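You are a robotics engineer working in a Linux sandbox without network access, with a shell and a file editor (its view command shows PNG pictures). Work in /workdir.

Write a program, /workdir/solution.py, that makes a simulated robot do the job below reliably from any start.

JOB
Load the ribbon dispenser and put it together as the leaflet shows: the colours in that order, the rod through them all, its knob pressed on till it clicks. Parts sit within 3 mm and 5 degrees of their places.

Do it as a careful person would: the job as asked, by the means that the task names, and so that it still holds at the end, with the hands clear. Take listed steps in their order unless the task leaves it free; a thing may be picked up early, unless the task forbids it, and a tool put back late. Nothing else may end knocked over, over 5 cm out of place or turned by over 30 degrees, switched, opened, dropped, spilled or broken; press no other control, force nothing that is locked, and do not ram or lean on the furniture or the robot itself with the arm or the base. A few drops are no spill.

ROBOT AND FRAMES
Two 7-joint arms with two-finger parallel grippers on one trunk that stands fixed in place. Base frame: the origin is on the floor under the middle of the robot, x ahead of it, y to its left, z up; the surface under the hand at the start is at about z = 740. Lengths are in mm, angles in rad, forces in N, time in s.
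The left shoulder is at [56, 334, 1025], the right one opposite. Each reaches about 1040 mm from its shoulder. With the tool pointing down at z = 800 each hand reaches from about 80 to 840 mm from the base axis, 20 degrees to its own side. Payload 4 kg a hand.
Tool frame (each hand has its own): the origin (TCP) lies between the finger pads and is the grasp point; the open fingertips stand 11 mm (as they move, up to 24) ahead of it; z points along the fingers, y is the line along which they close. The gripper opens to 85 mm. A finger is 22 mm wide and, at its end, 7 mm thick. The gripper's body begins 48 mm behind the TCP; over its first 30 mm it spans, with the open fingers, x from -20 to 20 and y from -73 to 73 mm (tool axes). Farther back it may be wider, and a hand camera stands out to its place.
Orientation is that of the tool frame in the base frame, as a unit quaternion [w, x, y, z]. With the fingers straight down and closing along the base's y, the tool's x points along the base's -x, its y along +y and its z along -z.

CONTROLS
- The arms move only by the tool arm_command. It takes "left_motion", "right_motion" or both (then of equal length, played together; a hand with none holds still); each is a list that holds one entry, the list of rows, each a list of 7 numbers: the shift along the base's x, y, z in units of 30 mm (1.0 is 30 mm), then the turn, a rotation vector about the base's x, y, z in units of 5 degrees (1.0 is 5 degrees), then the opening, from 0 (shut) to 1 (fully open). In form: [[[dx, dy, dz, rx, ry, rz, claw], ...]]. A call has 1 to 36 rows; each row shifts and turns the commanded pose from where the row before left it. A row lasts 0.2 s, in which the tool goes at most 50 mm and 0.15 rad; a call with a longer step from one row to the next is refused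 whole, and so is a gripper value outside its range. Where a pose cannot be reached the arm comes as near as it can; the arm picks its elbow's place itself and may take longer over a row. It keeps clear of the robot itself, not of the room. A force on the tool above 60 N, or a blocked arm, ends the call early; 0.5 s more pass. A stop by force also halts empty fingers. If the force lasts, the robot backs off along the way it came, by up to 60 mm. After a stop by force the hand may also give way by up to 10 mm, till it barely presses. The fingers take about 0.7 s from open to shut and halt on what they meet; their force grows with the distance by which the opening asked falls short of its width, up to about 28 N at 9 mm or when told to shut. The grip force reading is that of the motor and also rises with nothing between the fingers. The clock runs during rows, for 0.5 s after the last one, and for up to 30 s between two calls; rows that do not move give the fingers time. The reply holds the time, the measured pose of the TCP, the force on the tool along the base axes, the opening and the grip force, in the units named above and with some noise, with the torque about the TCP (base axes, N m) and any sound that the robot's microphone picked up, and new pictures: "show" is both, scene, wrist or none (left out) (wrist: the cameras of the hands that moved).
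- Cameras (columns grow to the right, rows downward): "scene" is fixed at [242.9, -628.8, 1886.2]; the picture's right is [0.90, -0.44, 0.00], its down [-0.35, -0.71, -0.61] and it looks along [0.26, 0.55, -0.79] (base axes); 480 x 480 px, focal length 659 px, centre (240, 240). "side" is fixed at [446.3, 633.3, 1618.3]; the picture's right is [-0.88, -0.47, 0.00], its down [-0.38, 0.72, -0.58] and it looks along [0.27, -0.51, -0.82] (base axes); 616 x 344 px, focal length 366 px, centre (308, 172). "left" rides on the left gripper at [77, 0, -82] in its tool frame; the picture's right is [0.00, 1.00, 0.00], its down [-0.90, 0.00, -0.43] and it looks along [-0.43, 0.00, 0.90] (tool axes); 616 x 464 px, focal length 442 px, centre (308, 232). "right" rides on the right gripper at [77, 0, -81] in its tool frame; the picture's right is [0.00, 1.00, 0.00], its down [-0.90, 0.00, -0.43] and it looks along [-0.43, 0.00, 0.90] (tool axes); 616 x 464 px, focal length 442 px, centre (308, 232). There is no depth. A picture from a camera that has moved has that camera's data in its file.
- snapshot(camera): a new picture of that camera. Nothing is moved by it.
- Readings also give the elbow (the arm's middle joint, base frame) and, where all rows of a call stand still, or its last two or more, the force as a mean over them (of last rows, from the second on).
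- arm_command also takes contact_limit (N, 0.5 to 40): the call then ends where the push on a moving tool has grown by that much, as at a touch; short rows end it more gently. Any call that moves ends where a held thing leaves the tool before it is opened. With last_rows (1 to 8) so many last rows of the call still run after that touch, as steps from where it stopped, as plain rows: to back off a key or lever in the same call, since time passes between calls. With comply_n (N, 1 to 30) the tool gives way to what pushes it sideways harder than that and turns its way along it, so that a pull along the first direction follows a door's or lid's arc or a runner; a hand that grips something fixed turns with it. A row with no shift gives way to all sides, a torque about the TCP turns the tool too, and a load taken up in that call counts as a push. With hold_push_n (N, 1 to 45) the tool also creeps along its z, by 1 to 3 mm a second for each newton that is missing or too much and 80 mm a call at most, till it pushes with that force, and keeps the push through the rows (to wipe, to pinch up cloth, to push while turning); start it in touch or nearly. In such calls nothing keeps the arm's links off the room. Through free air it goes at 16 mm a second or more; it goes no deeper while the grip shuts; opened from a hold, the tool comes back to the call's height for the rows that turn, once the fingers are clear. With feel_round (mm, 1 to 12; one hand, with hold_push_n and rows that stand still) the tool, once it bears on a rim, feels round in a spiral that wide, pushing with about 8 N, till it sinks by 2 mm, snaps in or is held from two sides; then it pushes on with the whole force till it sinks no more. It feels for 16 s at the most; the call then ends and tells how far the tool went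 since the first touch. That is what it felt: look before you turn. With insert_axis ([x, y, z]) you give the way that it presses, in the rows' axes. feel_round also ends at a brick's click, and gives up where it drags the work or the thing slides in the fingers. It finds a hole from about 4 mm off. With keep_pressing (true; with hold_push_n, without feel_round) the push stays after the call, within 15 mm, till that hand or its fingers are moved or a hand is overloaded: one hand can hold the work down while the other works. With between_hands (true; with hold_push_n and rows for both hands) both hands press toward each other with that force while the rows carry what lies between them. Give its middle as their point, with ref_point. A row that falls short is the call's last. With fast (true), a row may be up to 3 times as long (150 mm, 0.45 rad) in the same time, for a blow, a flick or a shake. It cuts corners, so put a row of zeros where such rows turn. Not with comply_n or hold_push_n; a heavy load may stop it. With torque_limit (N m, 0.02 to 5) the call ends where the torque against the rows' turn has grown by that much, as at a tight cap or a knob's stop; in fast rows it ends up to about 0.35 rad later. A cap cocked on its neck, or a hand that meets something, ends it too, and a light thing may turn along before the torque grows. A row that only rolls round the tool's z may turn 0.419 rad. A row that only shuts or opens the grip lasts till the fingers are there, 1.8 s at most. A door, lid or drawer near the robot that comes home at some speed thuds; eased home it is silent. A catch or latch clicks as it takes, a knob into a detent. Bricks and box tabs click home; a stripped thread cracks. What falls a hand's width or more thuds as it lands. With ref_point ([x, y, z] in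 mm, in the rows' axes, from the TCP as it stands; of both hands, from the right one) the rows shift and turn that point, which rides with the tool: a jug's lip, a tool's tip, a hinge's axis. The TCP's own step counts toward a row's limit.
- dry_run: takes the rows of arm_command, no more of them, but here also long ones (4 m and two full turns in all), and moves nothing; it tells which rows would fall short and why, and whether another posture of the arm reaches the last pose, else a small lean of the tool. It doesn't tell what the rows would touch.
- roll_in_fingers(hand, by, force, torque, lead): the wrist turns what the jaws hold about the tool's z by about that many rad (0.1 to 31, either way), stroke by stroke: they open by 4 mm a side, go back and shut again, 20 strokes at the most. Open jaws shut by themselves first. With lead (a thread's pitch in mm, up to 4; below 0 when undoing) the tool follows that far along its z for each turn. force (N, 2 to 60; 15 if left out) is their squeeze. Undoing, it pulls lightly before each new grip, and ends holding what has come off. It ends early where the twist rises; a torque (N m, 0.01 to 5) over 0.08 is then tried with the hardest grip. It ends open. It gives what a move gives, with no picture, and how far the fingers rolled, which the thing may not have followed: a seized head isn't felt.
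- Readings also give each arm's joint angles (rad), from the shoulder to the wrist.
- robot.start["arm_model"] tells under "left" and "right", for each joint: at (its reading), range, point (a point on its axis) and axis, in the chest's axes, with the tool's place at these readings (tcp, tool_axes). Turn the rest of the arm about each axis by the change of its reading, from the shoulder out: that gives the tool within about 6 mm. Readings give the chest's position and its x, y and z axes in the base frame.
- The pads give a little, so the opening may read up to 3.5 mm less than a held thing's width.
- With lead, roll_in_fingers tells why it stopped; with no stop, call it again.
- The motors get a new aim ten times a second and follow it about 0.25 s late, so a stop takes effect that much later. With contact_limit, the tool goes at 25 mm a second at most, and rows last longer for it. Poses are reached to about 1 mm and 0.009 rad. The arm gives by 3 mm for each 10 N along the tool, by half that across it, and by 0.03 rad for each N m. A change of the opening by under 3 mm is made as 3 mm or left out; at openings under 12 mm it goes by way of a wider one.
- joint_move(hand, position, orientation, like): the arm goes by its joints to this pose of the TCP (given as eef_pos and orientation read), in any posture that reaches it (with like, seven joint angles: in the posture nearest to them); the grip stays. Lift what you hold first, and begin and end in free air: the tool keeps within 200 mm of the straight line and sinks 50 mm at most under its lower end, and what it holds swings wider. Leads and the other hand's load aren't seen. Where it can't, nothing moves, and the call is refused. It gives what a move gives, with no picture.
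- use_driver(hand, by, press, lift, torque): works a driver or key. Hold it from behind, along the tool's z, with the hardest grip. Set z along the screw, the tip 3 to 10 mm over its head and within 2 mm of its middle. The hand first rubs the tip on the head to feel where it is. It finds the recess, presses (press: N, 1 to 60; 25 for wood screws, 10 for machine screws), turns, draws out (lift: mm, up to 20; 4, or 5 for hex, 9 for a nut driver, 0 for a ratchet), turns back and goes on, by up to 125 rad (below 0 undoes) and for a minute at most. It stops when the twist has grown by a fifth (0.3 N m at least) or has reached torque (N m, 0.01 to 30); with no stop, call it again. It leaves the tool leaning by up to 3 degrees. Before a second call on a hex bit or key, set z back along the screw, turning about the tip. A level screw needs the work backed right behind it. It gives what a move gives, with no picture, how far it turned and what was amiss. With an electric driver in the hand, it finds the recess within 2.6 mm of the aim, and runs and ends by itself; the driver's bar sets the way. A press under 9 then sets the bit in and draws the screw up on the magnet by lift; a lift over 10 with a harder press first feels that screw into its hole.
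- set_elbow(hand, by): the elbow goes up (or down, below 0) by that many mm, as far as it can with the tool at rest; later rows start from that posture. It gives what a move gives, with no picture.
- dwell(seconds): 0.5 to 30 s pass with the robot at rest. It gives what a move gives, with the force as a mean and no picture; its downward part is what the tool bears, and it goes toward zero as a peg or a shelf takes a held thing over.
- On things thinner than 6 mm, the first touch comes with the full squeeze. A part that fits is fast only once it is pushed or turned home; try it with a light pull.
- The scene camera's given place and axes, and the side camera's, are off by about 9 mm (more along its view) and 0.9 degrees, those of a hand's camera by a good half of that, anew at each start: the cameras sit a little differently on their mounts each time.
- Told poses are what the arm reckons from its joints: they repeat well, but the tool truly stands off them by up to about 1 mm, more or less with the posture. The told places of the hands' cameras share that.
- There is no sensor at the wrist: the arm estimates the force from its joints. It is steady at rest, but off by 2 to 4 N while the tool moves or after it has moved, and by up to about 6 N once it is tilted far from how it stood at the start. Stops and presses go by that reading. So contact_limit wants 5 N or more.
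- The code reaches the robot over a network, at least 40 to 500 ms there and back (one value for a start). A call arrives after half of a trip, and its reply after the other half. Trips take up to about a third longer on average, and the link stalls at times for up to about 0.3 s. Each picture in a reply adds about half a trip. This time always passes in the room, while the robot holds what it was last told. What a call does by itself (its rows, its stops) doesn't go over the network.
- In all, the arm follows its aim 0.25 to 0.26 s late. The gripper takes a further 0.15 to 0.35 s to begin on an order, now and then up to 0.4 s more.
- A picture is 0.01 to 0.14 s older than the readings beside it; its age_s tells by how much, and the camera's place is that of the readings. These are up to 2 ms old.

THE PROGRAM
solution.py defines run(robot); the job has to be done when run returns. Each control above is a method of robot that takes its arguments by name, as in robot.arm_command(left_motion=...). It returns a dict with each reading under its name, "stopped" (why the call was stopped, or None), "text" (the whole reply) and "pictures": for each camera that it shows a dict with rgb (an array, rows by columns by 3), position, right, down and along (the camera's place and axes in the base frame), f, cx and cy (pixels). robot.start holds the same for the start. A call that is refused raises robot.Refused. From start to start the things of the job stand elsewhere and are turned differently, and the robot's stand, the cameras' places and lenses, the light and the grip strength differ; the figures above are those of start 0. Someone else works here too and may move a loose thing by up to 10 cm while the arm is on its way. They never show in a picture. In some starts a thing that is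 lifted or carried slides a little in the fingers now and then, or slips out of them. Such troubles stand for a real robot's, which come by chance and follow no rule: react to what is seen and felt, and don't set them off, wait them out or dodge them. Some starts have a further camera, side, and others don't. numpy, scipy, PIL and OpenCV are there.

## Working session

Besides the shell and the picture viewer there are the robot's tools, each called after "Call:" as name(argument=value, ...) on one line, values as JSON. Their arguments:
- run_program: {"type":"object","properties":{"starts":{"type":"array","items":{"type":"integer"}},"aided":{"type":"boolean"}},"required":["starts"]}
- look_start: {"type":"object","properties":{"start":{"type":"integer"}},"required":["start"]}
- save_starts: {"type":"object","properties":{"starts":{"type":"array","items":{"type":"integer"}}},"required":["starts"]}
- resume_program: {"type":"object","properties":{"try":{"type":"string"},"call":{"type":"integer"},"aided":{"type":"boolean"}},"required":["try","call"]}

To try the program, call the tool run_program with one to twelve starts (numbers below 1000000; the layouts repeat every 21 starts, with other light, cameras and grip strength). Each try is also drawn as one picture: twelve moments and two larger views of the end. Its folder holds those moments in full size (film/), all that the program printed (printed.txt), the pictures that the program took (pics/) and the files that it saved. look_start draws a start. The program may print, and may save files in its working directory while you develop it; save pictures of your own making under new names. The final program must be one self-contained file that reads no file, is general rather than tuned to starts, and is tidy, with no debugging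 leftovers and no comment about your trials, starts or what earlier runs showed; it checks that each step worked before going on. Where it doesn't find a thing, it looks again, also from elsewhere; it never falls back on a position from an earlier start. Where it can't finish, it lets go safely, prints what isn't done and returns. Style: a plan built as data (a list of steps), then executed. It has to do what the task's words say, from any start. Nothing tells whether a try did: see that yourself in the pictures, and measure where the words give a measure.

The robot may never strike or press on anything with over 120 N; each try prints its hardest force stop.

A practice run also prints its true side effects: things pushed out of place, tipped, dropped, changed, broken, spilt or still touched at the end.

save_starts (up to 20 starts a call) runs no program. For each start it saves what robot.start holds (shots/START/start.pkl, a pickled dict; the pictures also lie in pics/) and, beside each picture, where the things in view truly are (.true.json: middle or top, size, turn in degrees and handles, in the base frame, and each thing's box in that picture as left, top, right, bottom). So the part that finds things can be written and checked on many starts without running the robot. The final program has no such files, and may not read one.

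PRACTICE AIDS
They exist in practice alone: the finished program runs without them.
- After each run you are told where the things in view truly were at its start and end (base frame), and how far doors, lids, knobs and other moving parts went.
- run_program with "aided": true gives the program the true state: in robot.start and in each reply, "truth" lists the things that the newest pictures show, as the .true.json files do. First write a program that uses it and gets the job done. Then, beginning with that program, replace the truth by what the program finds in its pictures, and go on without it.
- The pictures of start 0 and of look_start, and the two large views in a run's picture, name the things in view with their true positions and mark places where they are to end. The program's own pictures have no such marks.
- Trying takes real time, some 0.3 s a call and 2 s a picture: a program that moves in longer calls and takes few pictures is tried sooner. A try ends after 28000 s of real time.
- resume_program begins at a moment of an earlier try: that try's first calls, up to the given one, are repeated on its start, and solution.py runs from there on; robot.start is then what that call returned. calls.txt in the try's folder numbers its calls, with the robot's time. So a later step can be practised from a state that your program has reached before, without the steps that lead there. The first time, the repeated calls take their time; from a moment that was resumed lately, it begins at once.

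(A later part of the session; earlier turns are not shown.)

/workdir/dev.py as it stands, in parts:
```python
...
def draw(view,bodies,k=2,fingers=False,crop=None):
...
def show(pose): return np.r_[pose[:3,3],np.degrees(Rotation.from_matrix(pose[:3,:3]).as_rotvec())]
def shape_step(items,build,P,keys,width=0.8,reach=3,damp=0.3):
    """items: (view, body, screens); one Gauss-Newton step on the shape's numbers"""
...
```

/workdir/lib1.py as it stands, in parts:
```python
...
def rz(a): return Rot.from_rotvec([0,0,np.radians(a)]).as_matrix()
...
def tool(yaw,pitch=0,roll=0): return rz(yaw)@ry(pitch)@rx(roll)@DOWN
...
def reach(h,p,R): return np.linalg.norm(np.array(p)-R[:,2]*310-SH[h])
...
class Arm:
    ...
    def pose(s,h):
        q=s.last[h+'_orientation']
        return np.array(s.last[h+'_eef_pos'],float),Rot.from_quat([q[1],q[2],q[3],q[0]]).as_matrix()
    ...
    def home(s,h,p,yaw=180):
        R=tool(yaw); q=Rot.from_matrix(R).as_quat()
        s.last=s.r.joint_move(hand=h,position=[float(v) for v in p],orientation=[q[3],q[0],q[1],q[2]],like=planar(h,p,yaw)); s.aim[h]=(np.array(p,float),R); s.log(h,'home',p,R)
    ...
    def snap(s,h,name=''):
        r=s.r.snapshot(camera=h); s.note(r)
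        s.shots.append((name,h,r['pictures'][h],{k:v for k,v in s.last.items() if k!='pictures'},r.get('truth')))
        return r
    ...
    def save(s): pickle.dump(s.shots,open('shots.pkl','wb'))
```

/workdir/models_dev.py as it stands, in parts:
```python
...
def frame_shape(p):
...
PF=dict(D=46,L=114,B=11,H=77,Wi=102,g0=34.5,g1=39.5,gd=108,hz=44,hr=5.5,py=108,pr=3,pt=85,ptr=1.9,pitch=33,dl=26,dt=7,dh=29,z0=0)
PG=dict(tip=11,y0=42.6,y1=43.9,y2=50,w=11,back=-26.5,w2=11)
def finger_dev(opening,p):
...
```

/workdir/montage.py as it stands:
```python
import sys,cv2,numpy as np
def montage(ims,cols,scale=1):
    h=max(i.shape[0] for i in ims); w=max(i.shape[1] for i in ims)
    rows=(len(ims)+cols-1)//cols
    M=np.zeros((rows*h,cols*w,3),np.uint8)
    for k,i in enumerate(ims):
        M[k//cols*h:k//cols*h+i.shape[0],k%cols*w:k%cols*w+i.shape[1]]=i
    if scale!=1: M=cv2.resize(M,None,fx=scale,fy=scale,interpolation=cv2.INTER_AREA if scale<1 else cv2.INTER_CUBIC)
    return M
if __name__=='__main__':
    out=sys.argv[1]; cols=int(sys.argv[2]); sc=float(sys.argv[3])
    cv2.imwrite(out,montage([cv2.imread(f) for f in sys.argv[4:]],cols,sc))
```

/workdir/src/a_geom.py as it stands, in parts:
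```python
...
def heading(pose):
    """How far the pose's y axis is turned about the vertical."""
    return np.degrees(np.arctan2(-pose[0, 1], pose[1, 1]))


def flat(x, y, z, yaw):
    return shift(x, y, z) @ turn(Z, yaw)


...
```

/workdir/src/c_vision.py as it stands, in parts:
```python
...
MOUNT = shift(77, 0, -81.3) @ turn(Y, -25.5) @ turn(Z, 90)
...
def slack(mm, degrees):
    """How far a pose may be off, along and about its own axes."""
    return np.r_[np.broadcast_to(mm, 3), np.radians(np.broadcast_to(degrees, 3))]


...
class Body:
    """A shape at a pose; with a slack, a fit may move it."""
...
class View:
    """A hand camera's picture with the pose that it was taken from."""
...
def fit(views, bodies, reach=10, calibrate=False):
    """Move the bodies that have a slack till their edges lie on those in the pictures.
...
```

View /workdir/v/a.png

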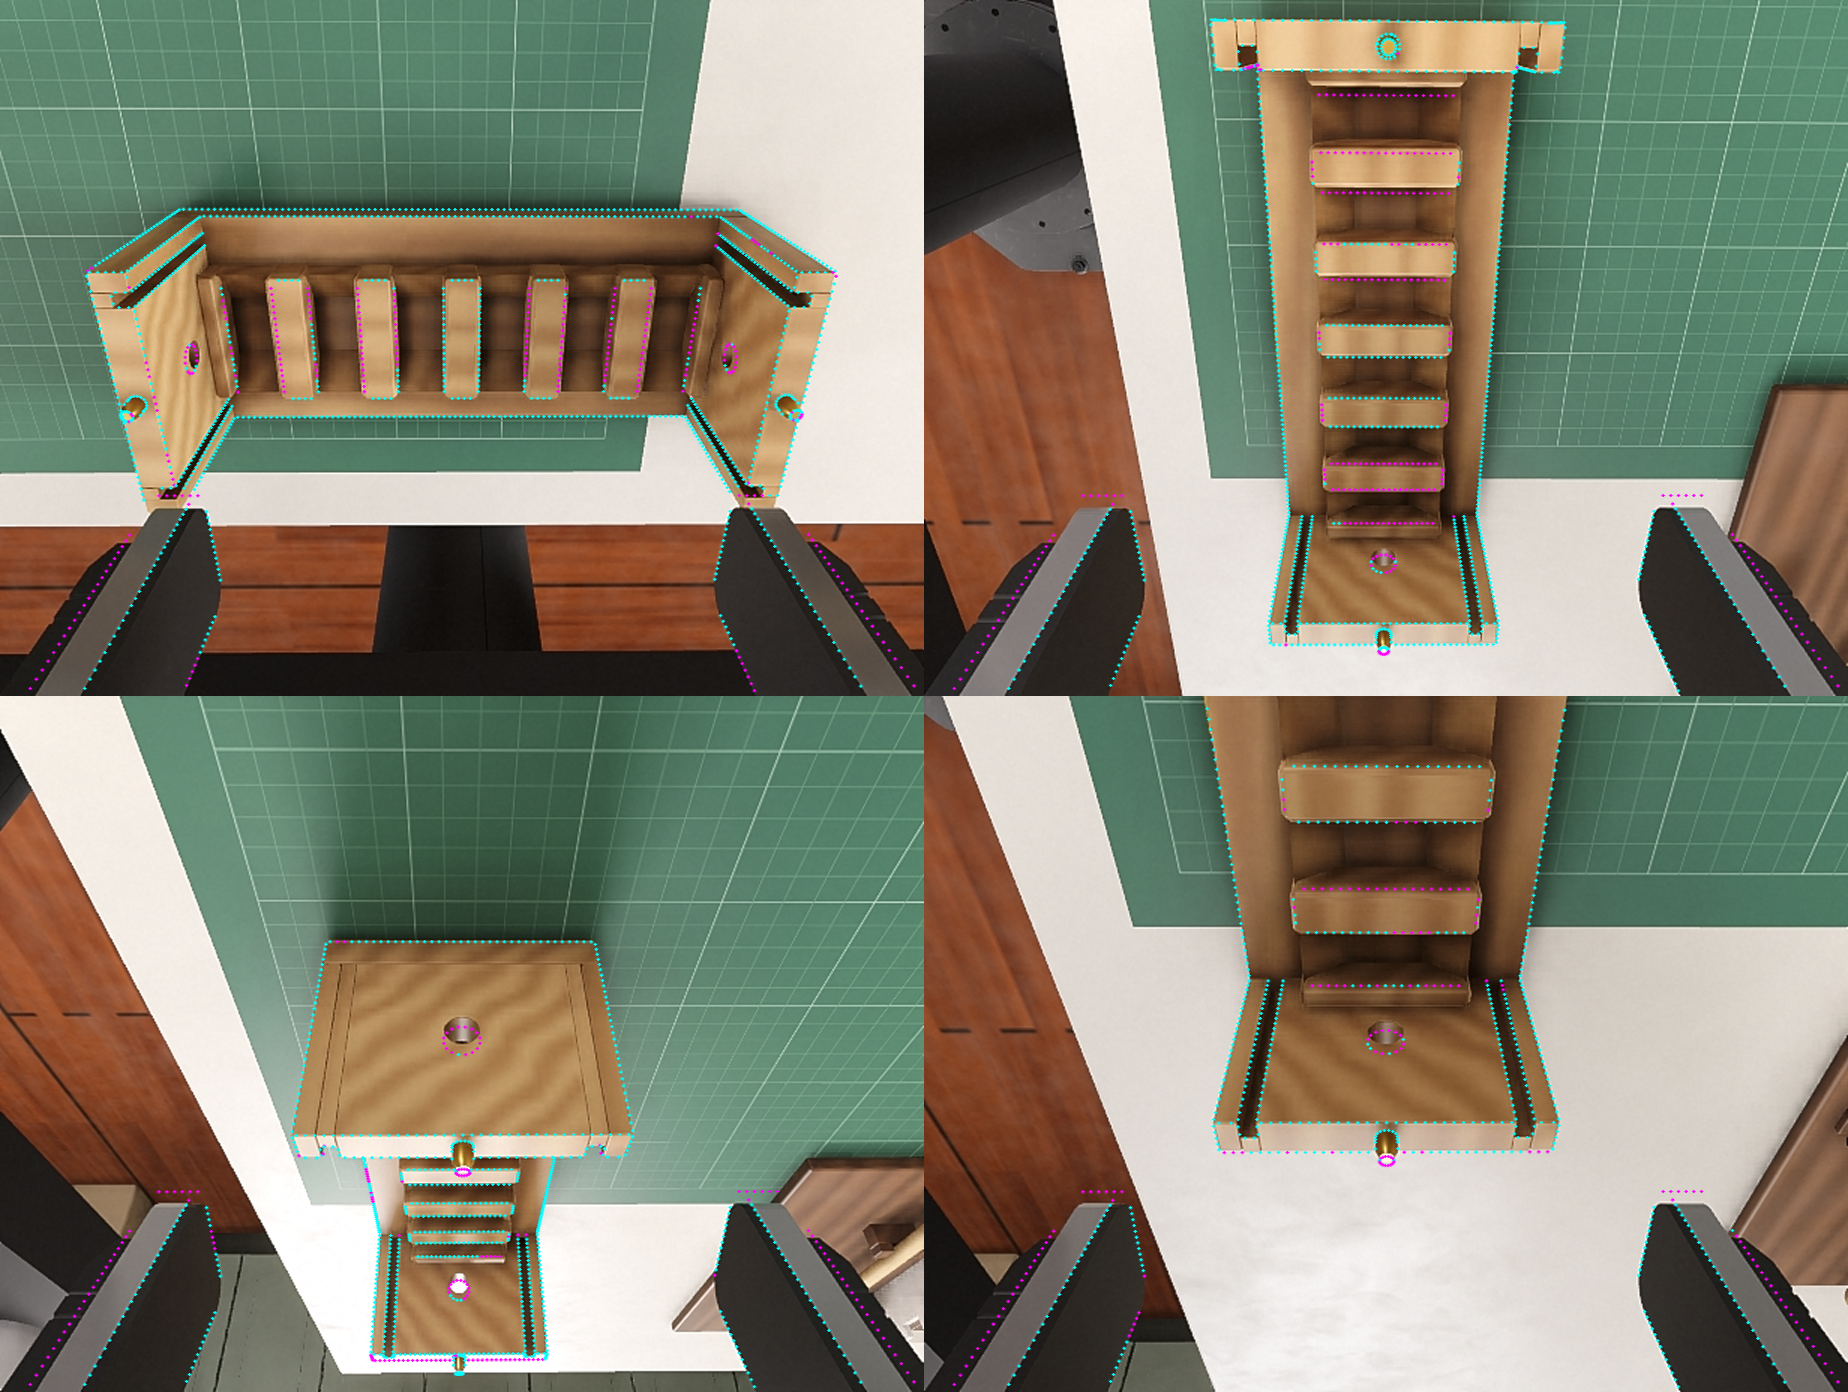

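```bash
cd /workdir; cat > m3.py <<'E'
from dev import *
import dev,time
S=pickle.load(open('runs/005_start2/shots.pkl','rb'))
S4=pickle.load(open('runs/004_start8/shots.pkl','rb'))
real=dev.finger_shape
def nof(o):
    s=real(o); s.points=s.points[:0]; s.tangents=s.tangents[:0]; s.lighter=s.lighter[:0]; return s
dev.finger_shape=nof
PF.update(pitch=34,hz=40,pt=84,dh=28.5)
sets=[]
for SS,rng,m0,F in ((S,range(5,17),[-2,-3.5,4,0,.008,-.007],flat(450,-1,740,0)),(S,range(17,29),[5.7,5.8,-4.5,.007,.01,.01],flat(450,-1,740,0)),(S4,range(21,31),[3.9,-.3,.9,0,-.009,.007],flat(636,54,740,3))):
    V=[View(SS[i][2],85,np.array(m0)) for i in rng]
    B=Body(frame_shape(PF),F,slack([5,5,.1],[.03,.03,2])); sets.append((V,B,F))
for it in range(6):
    for V,B,F in sets:
        B.shape=frame_shape(PF); B.pose=flat(B.pose[0,3],B.pose[1,3],740,heading(B.pose)); fit(V,[B],10 if it<2 else 3,True)
    shape_step([(v,B,[B,v.fingers]) for V,B,F in sets for v in V],frame_shape,PF,list(PF),width=1.5 if it<3 else .8,reach=5)
print(PF)
for V,B,F in sets:
    print(show(B.pose),B.seen,B.match,V[0].mount_error[:3],np.degrees(V[0].mount_error[3:]),'arm',np.std([v.arm_error for v in V],0)*[1,1,1,57,57,57])
dev.finger_shape=real
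PG.update(tip=10,w=10,y2=48.8,y1=43.5)
for it in range(12):
    shape_step([(v,v.fingers,[]) for V,B,F in sets for v in V],lambda p:finger_dev(85,p),PG,[k for k in PG if k!='y0'],width=4 if it<6 else 1,reach=12,damp=3)
print(PG)
pickle.dump([V[0].mount_error for V,B,F in sets],open('mounts.pkl','wb'))
cv2.imwrite('v/a.png',montage([draw(sets[k][0][i],[],2.5,True,(0,300,616,464)) for k,i in ((0,4),(1,4),(2,4))],1))
E
python3 m3.py
```

```text
{'D': 45.879, 'L': 113.895, 'B': 11.168, 'H': 77.065, 'Wi': 102.183, 'g0': 34.488, 'g1': 39.533, 'gd': 107.944, 'hz': 40.111, 'hr': 5.144, 'py': 108.083, 'pr': 2.887, 'pt': 84.115, 'ptr': 1.766, 'pitch': 33.858, 'dl': 26.7, 'dt': 6.926, 'dh': 28.539, 'z0': -0.155}
[449.49  -0.68 740.02   0.     0.02   0.04] 10280 0.943579766536965 [-2.04 -4.92  6.13] [-0.3   0.47 -0.05] arm [0.11 0.16 0.28 0.04 0.02 0.02]
[449.96  -0.41 740.02  -0.02   0.02   0.05] 9831 0.9385616926050249 [ 7.6   4.09 -4.34] [0.07 0.16 0.29] arm [0.13 0.23 0.21 0.04 0.04 0.02]
[635.73  53.57 740.    -0.     0.05   3.22] 8981 0.9109230597928961 [ 3.35 -1.25 -2.31] [-0.37 -0.36  0.36] arm [0.28 0.41 0.29 0.05 0.04 0.05]
{'tip': 11.744, 'y0': 42.6, 'y1': 45.225, 'y2': 50.463, 'w': 9.657, 'back': -27.252, 'w2': 10.535}
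```

View /workdir/v/a.png

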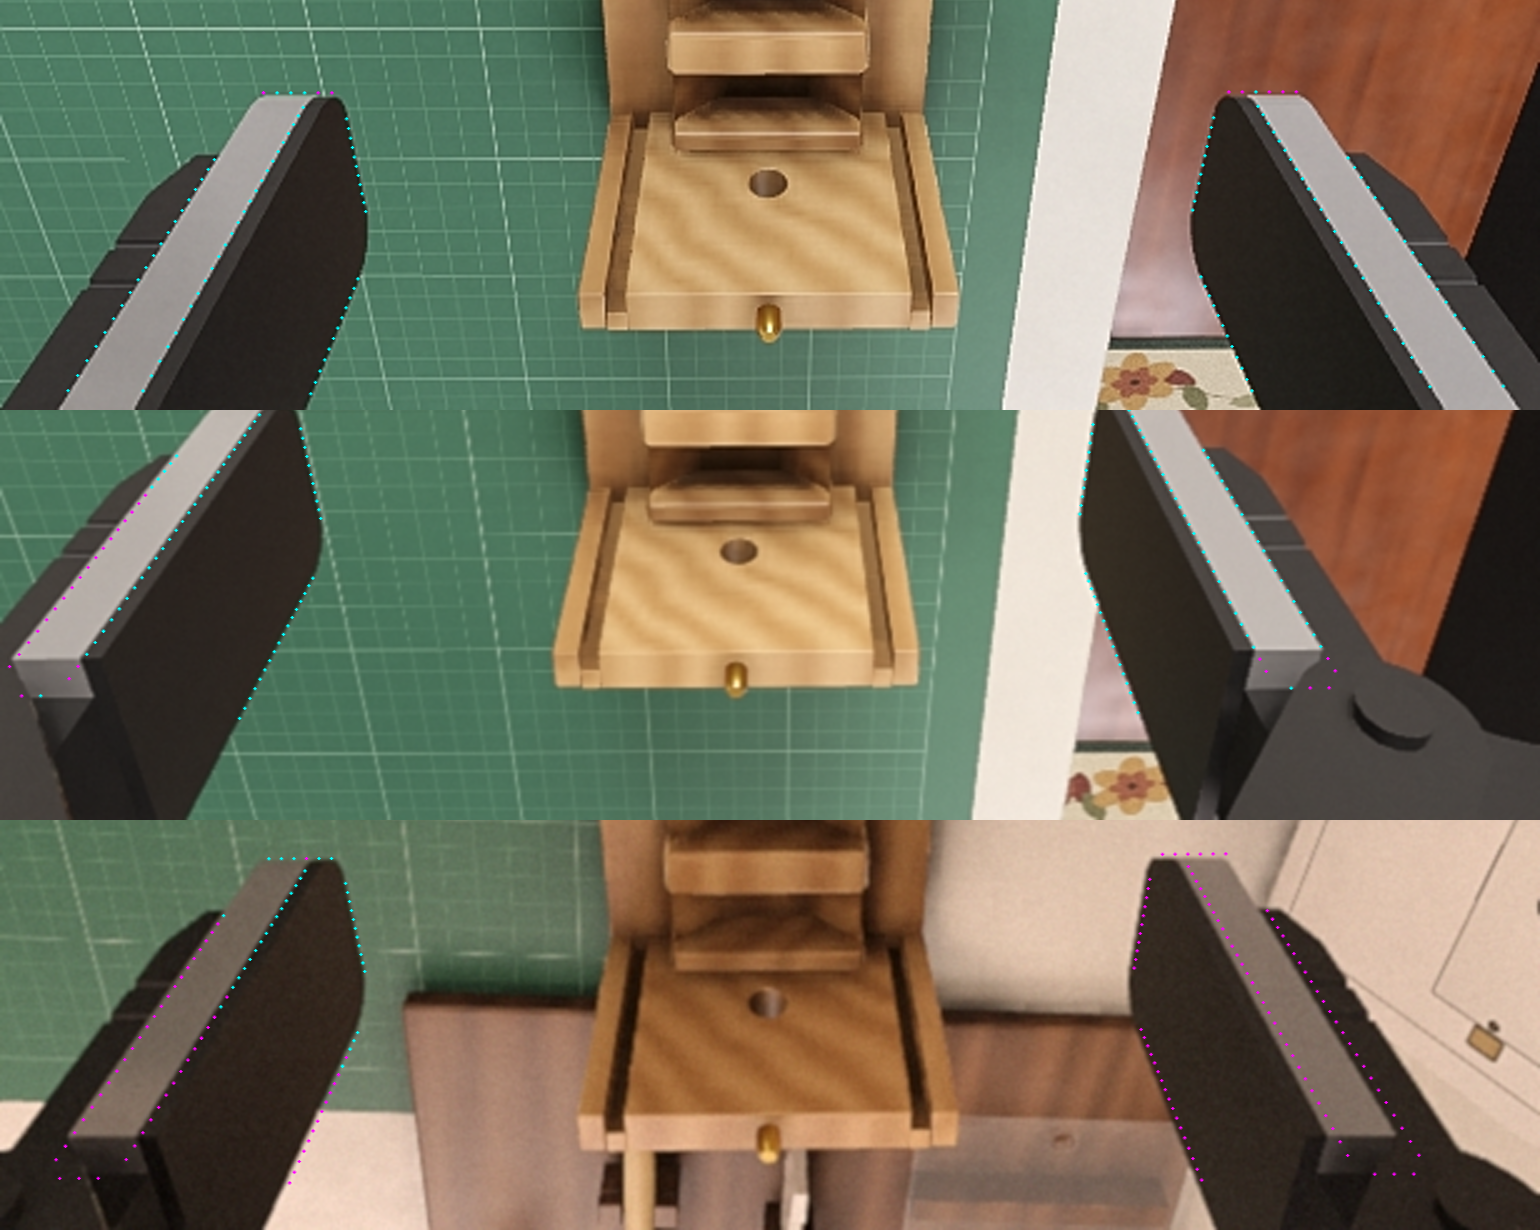

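```bash
cd /workdir
cat > ex4.py <<'E'
def run(robot):
    a=Arm(robot); a.log=lambda *x:None
    try: work(a)
    finally: a.save()
def work(a):
    state={}
    def look(tag,h='left'):
        r=a.snap(h,tag); msg=[]
        for t in r['truth']:
            n=t['name']; c=np.array(t['centre'])
            old=state.setdefault(n,[])
            if not any(np.abs(c-o).max()<1.5 for o in old): msg.append('%s %s y%d t%d'%(n,c.astype(int),t['yaw'],t['tilt'])); old.append(c)
        print(tag,'tcp',a.pose(h)[0],'o',a.last[h+'_opening'],a.last['stopped'] or '','|','; '.join(msg), [l for l in a.last['text'].split('\n') if not l.startswith(('left','right','chest','clock'))] or '')
        return r['truth']
    for t in a.r.start['truth']: state.setdefault(t['name'],[]).append(np.array(t['centre']))
    def go(*x,**k):
        r=a.go(*x,**k)
        extra=[l for l in r['text'].split('\n') if not l.startswith(('left','right','chest','clock'))]
        if r['stopped'] or extra: print('   !!',r['stopped'],extra)
    def lean(h,p,yaw,kind):
        for l in range(0,35,2):
            R=tool(yaw,l) if kind=='pitch' else tool(yaw,0,-l if yaw<180 else l)
            if reach(h,np.array(p)+[0,0,40],R)<715: break
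        return R
    a.home('right',[450,-350,1020]); a.home('left',[450,330,1020])
    def get(n): t=a.truth[n]; return np.array(t['centre']),t['yaw']+90
    go('right',[600,-250,1050],tool(180,25)); look('survey','right')
    go('left',[600,330,1050],tool(180,25)); look('survey')
    G,gy=get('notched guide')
    a.look('right',G+[0,0,0],330,tool(180+gy,25),'board'); a.look('right',G+[-60,0,0],220,tool(180+gy,15),'board')
    go('right',[450,-350,1020],tool(180))
    F,fy=get('dispenser frame')
    go('left',F+[0,0,150],tool(180+fy,20),g=24); look('overframe')
    F,fy=get('dispenser frame')
    go('left',F+[0,0,60],tool(180+fy,15)); look('nearframe')
    F,fy=get('dispenser frame')
    go('left',F+[0,0,60],tool(180+fy,15))
    go('left',[F[0],F[1],778],step=10,contact_limit=8); go('left',g=0)
    go('left',[F[0],F[1],815],step=15)
    W=np.array([G[0]-200,20,813]); go('left',W,tool(180,15),step=25); look('carried')
    go('left',[W[0],W[1],776],step=6,contact_limit=6); go('left',g=24); go('left',[W[0],W[1],900]); go('left',g=85)
    for yaw,til in ((180,20),(90,0),(270,0)): a.look('left',W-[0,0,35],260,tool(yaw,til),'cal')
    for k,(u,v) in enumerate(((17,0),(-75,-65),(17,-65),(-75,65),(17,65),(-75,0))):
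        K,ky=get('reel rack'); P=K+rz(ky)@[u,v,25]
        R=lean('left',P+[0,0,70],270+ky,'roll'); go('left',P+[0,0,110],R,g=68); T=look('over%d'%k)
        K,ky=get('reel rack'); P=K+rz(ky)@[u,v,25]
        c=[np.array(t['centre']) for t in T if t['name']=='ribbon reel']
        if not c: continue
        P=min(c,key=lambda c:np.linalg.norm(c-P))
        R=lean('left',P,270+ky,'roll'); S=P-R[:,2]*12
        go('left',S+[0,0,45],R); go('left',S,step=10,contact_limit=8); go('left',g=0); go('left',S+[0,0,85],step=20)
        F,fy=get('dispenser frame'); Q=F+rz(fy)@[0,85-34*k,0]; Q[2]=780
        R2=rz(fy-ky)@R; S=Q-R2[:,2]*12
        go('left',S+[0,0,85],R2); look('held%d'%k)
        go('left',S+[0,0,45]); go('left',S+[0,0,4],step=5,contact_limit=6); go('left',g=68); go('left',S+[0,0,100])
    look('reels')
    K,ky=get('reel rack'); go('left',g=85)
    a.look('left',K+[0,0,0],330,tool(180+ky,25),'rack'); a.look('left',K+rz(ky)@[-75,0,0],170,tool(180+ky,15),'rack'); a.look('left',K+rz(ky)@[-75,0,0],170,tool(270+ky,0),'rack')
    go('left',[450,330,1020],tool(180))
    for n,off,g,z,yaw,kind in (('reel rod',-120,36,9,90,'roll'),('end knob',0,36,14,270,'roll'),('notched guide',0,20,30,90,'roll'),('dispenser lid',0,40,20,180,'pitch')):
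        P,_=get(n); P=P+[0,off,0]; R=lean('right',P,yaw,kind) if 'guide' not in n else tool(yaw)
        go('right',P+[0,0,100],R,g=g); look('over '+n,'right')
        P,_=get(n); P=P+[0,off,0]; S=P-R[:,2]*z
        go('right',S+[0,0,40]); go('right',S,step=10,contact_limit=8); go('right',g=0); go('right',S+[0,0,70],step=20); look('up '+n,'right')
        go('right',S+[-150,60,90]); look('held '+n,'right'); go('right',S+[0,0,50]); look('back '+n,'right'); go('right',S+[0,0,1],step=6,contact_limit=6); go('right',g=g); go('right',S+[0,0,90])
E
cat lib1.py ex4.py > solution.py
```

```text
(no output)
```

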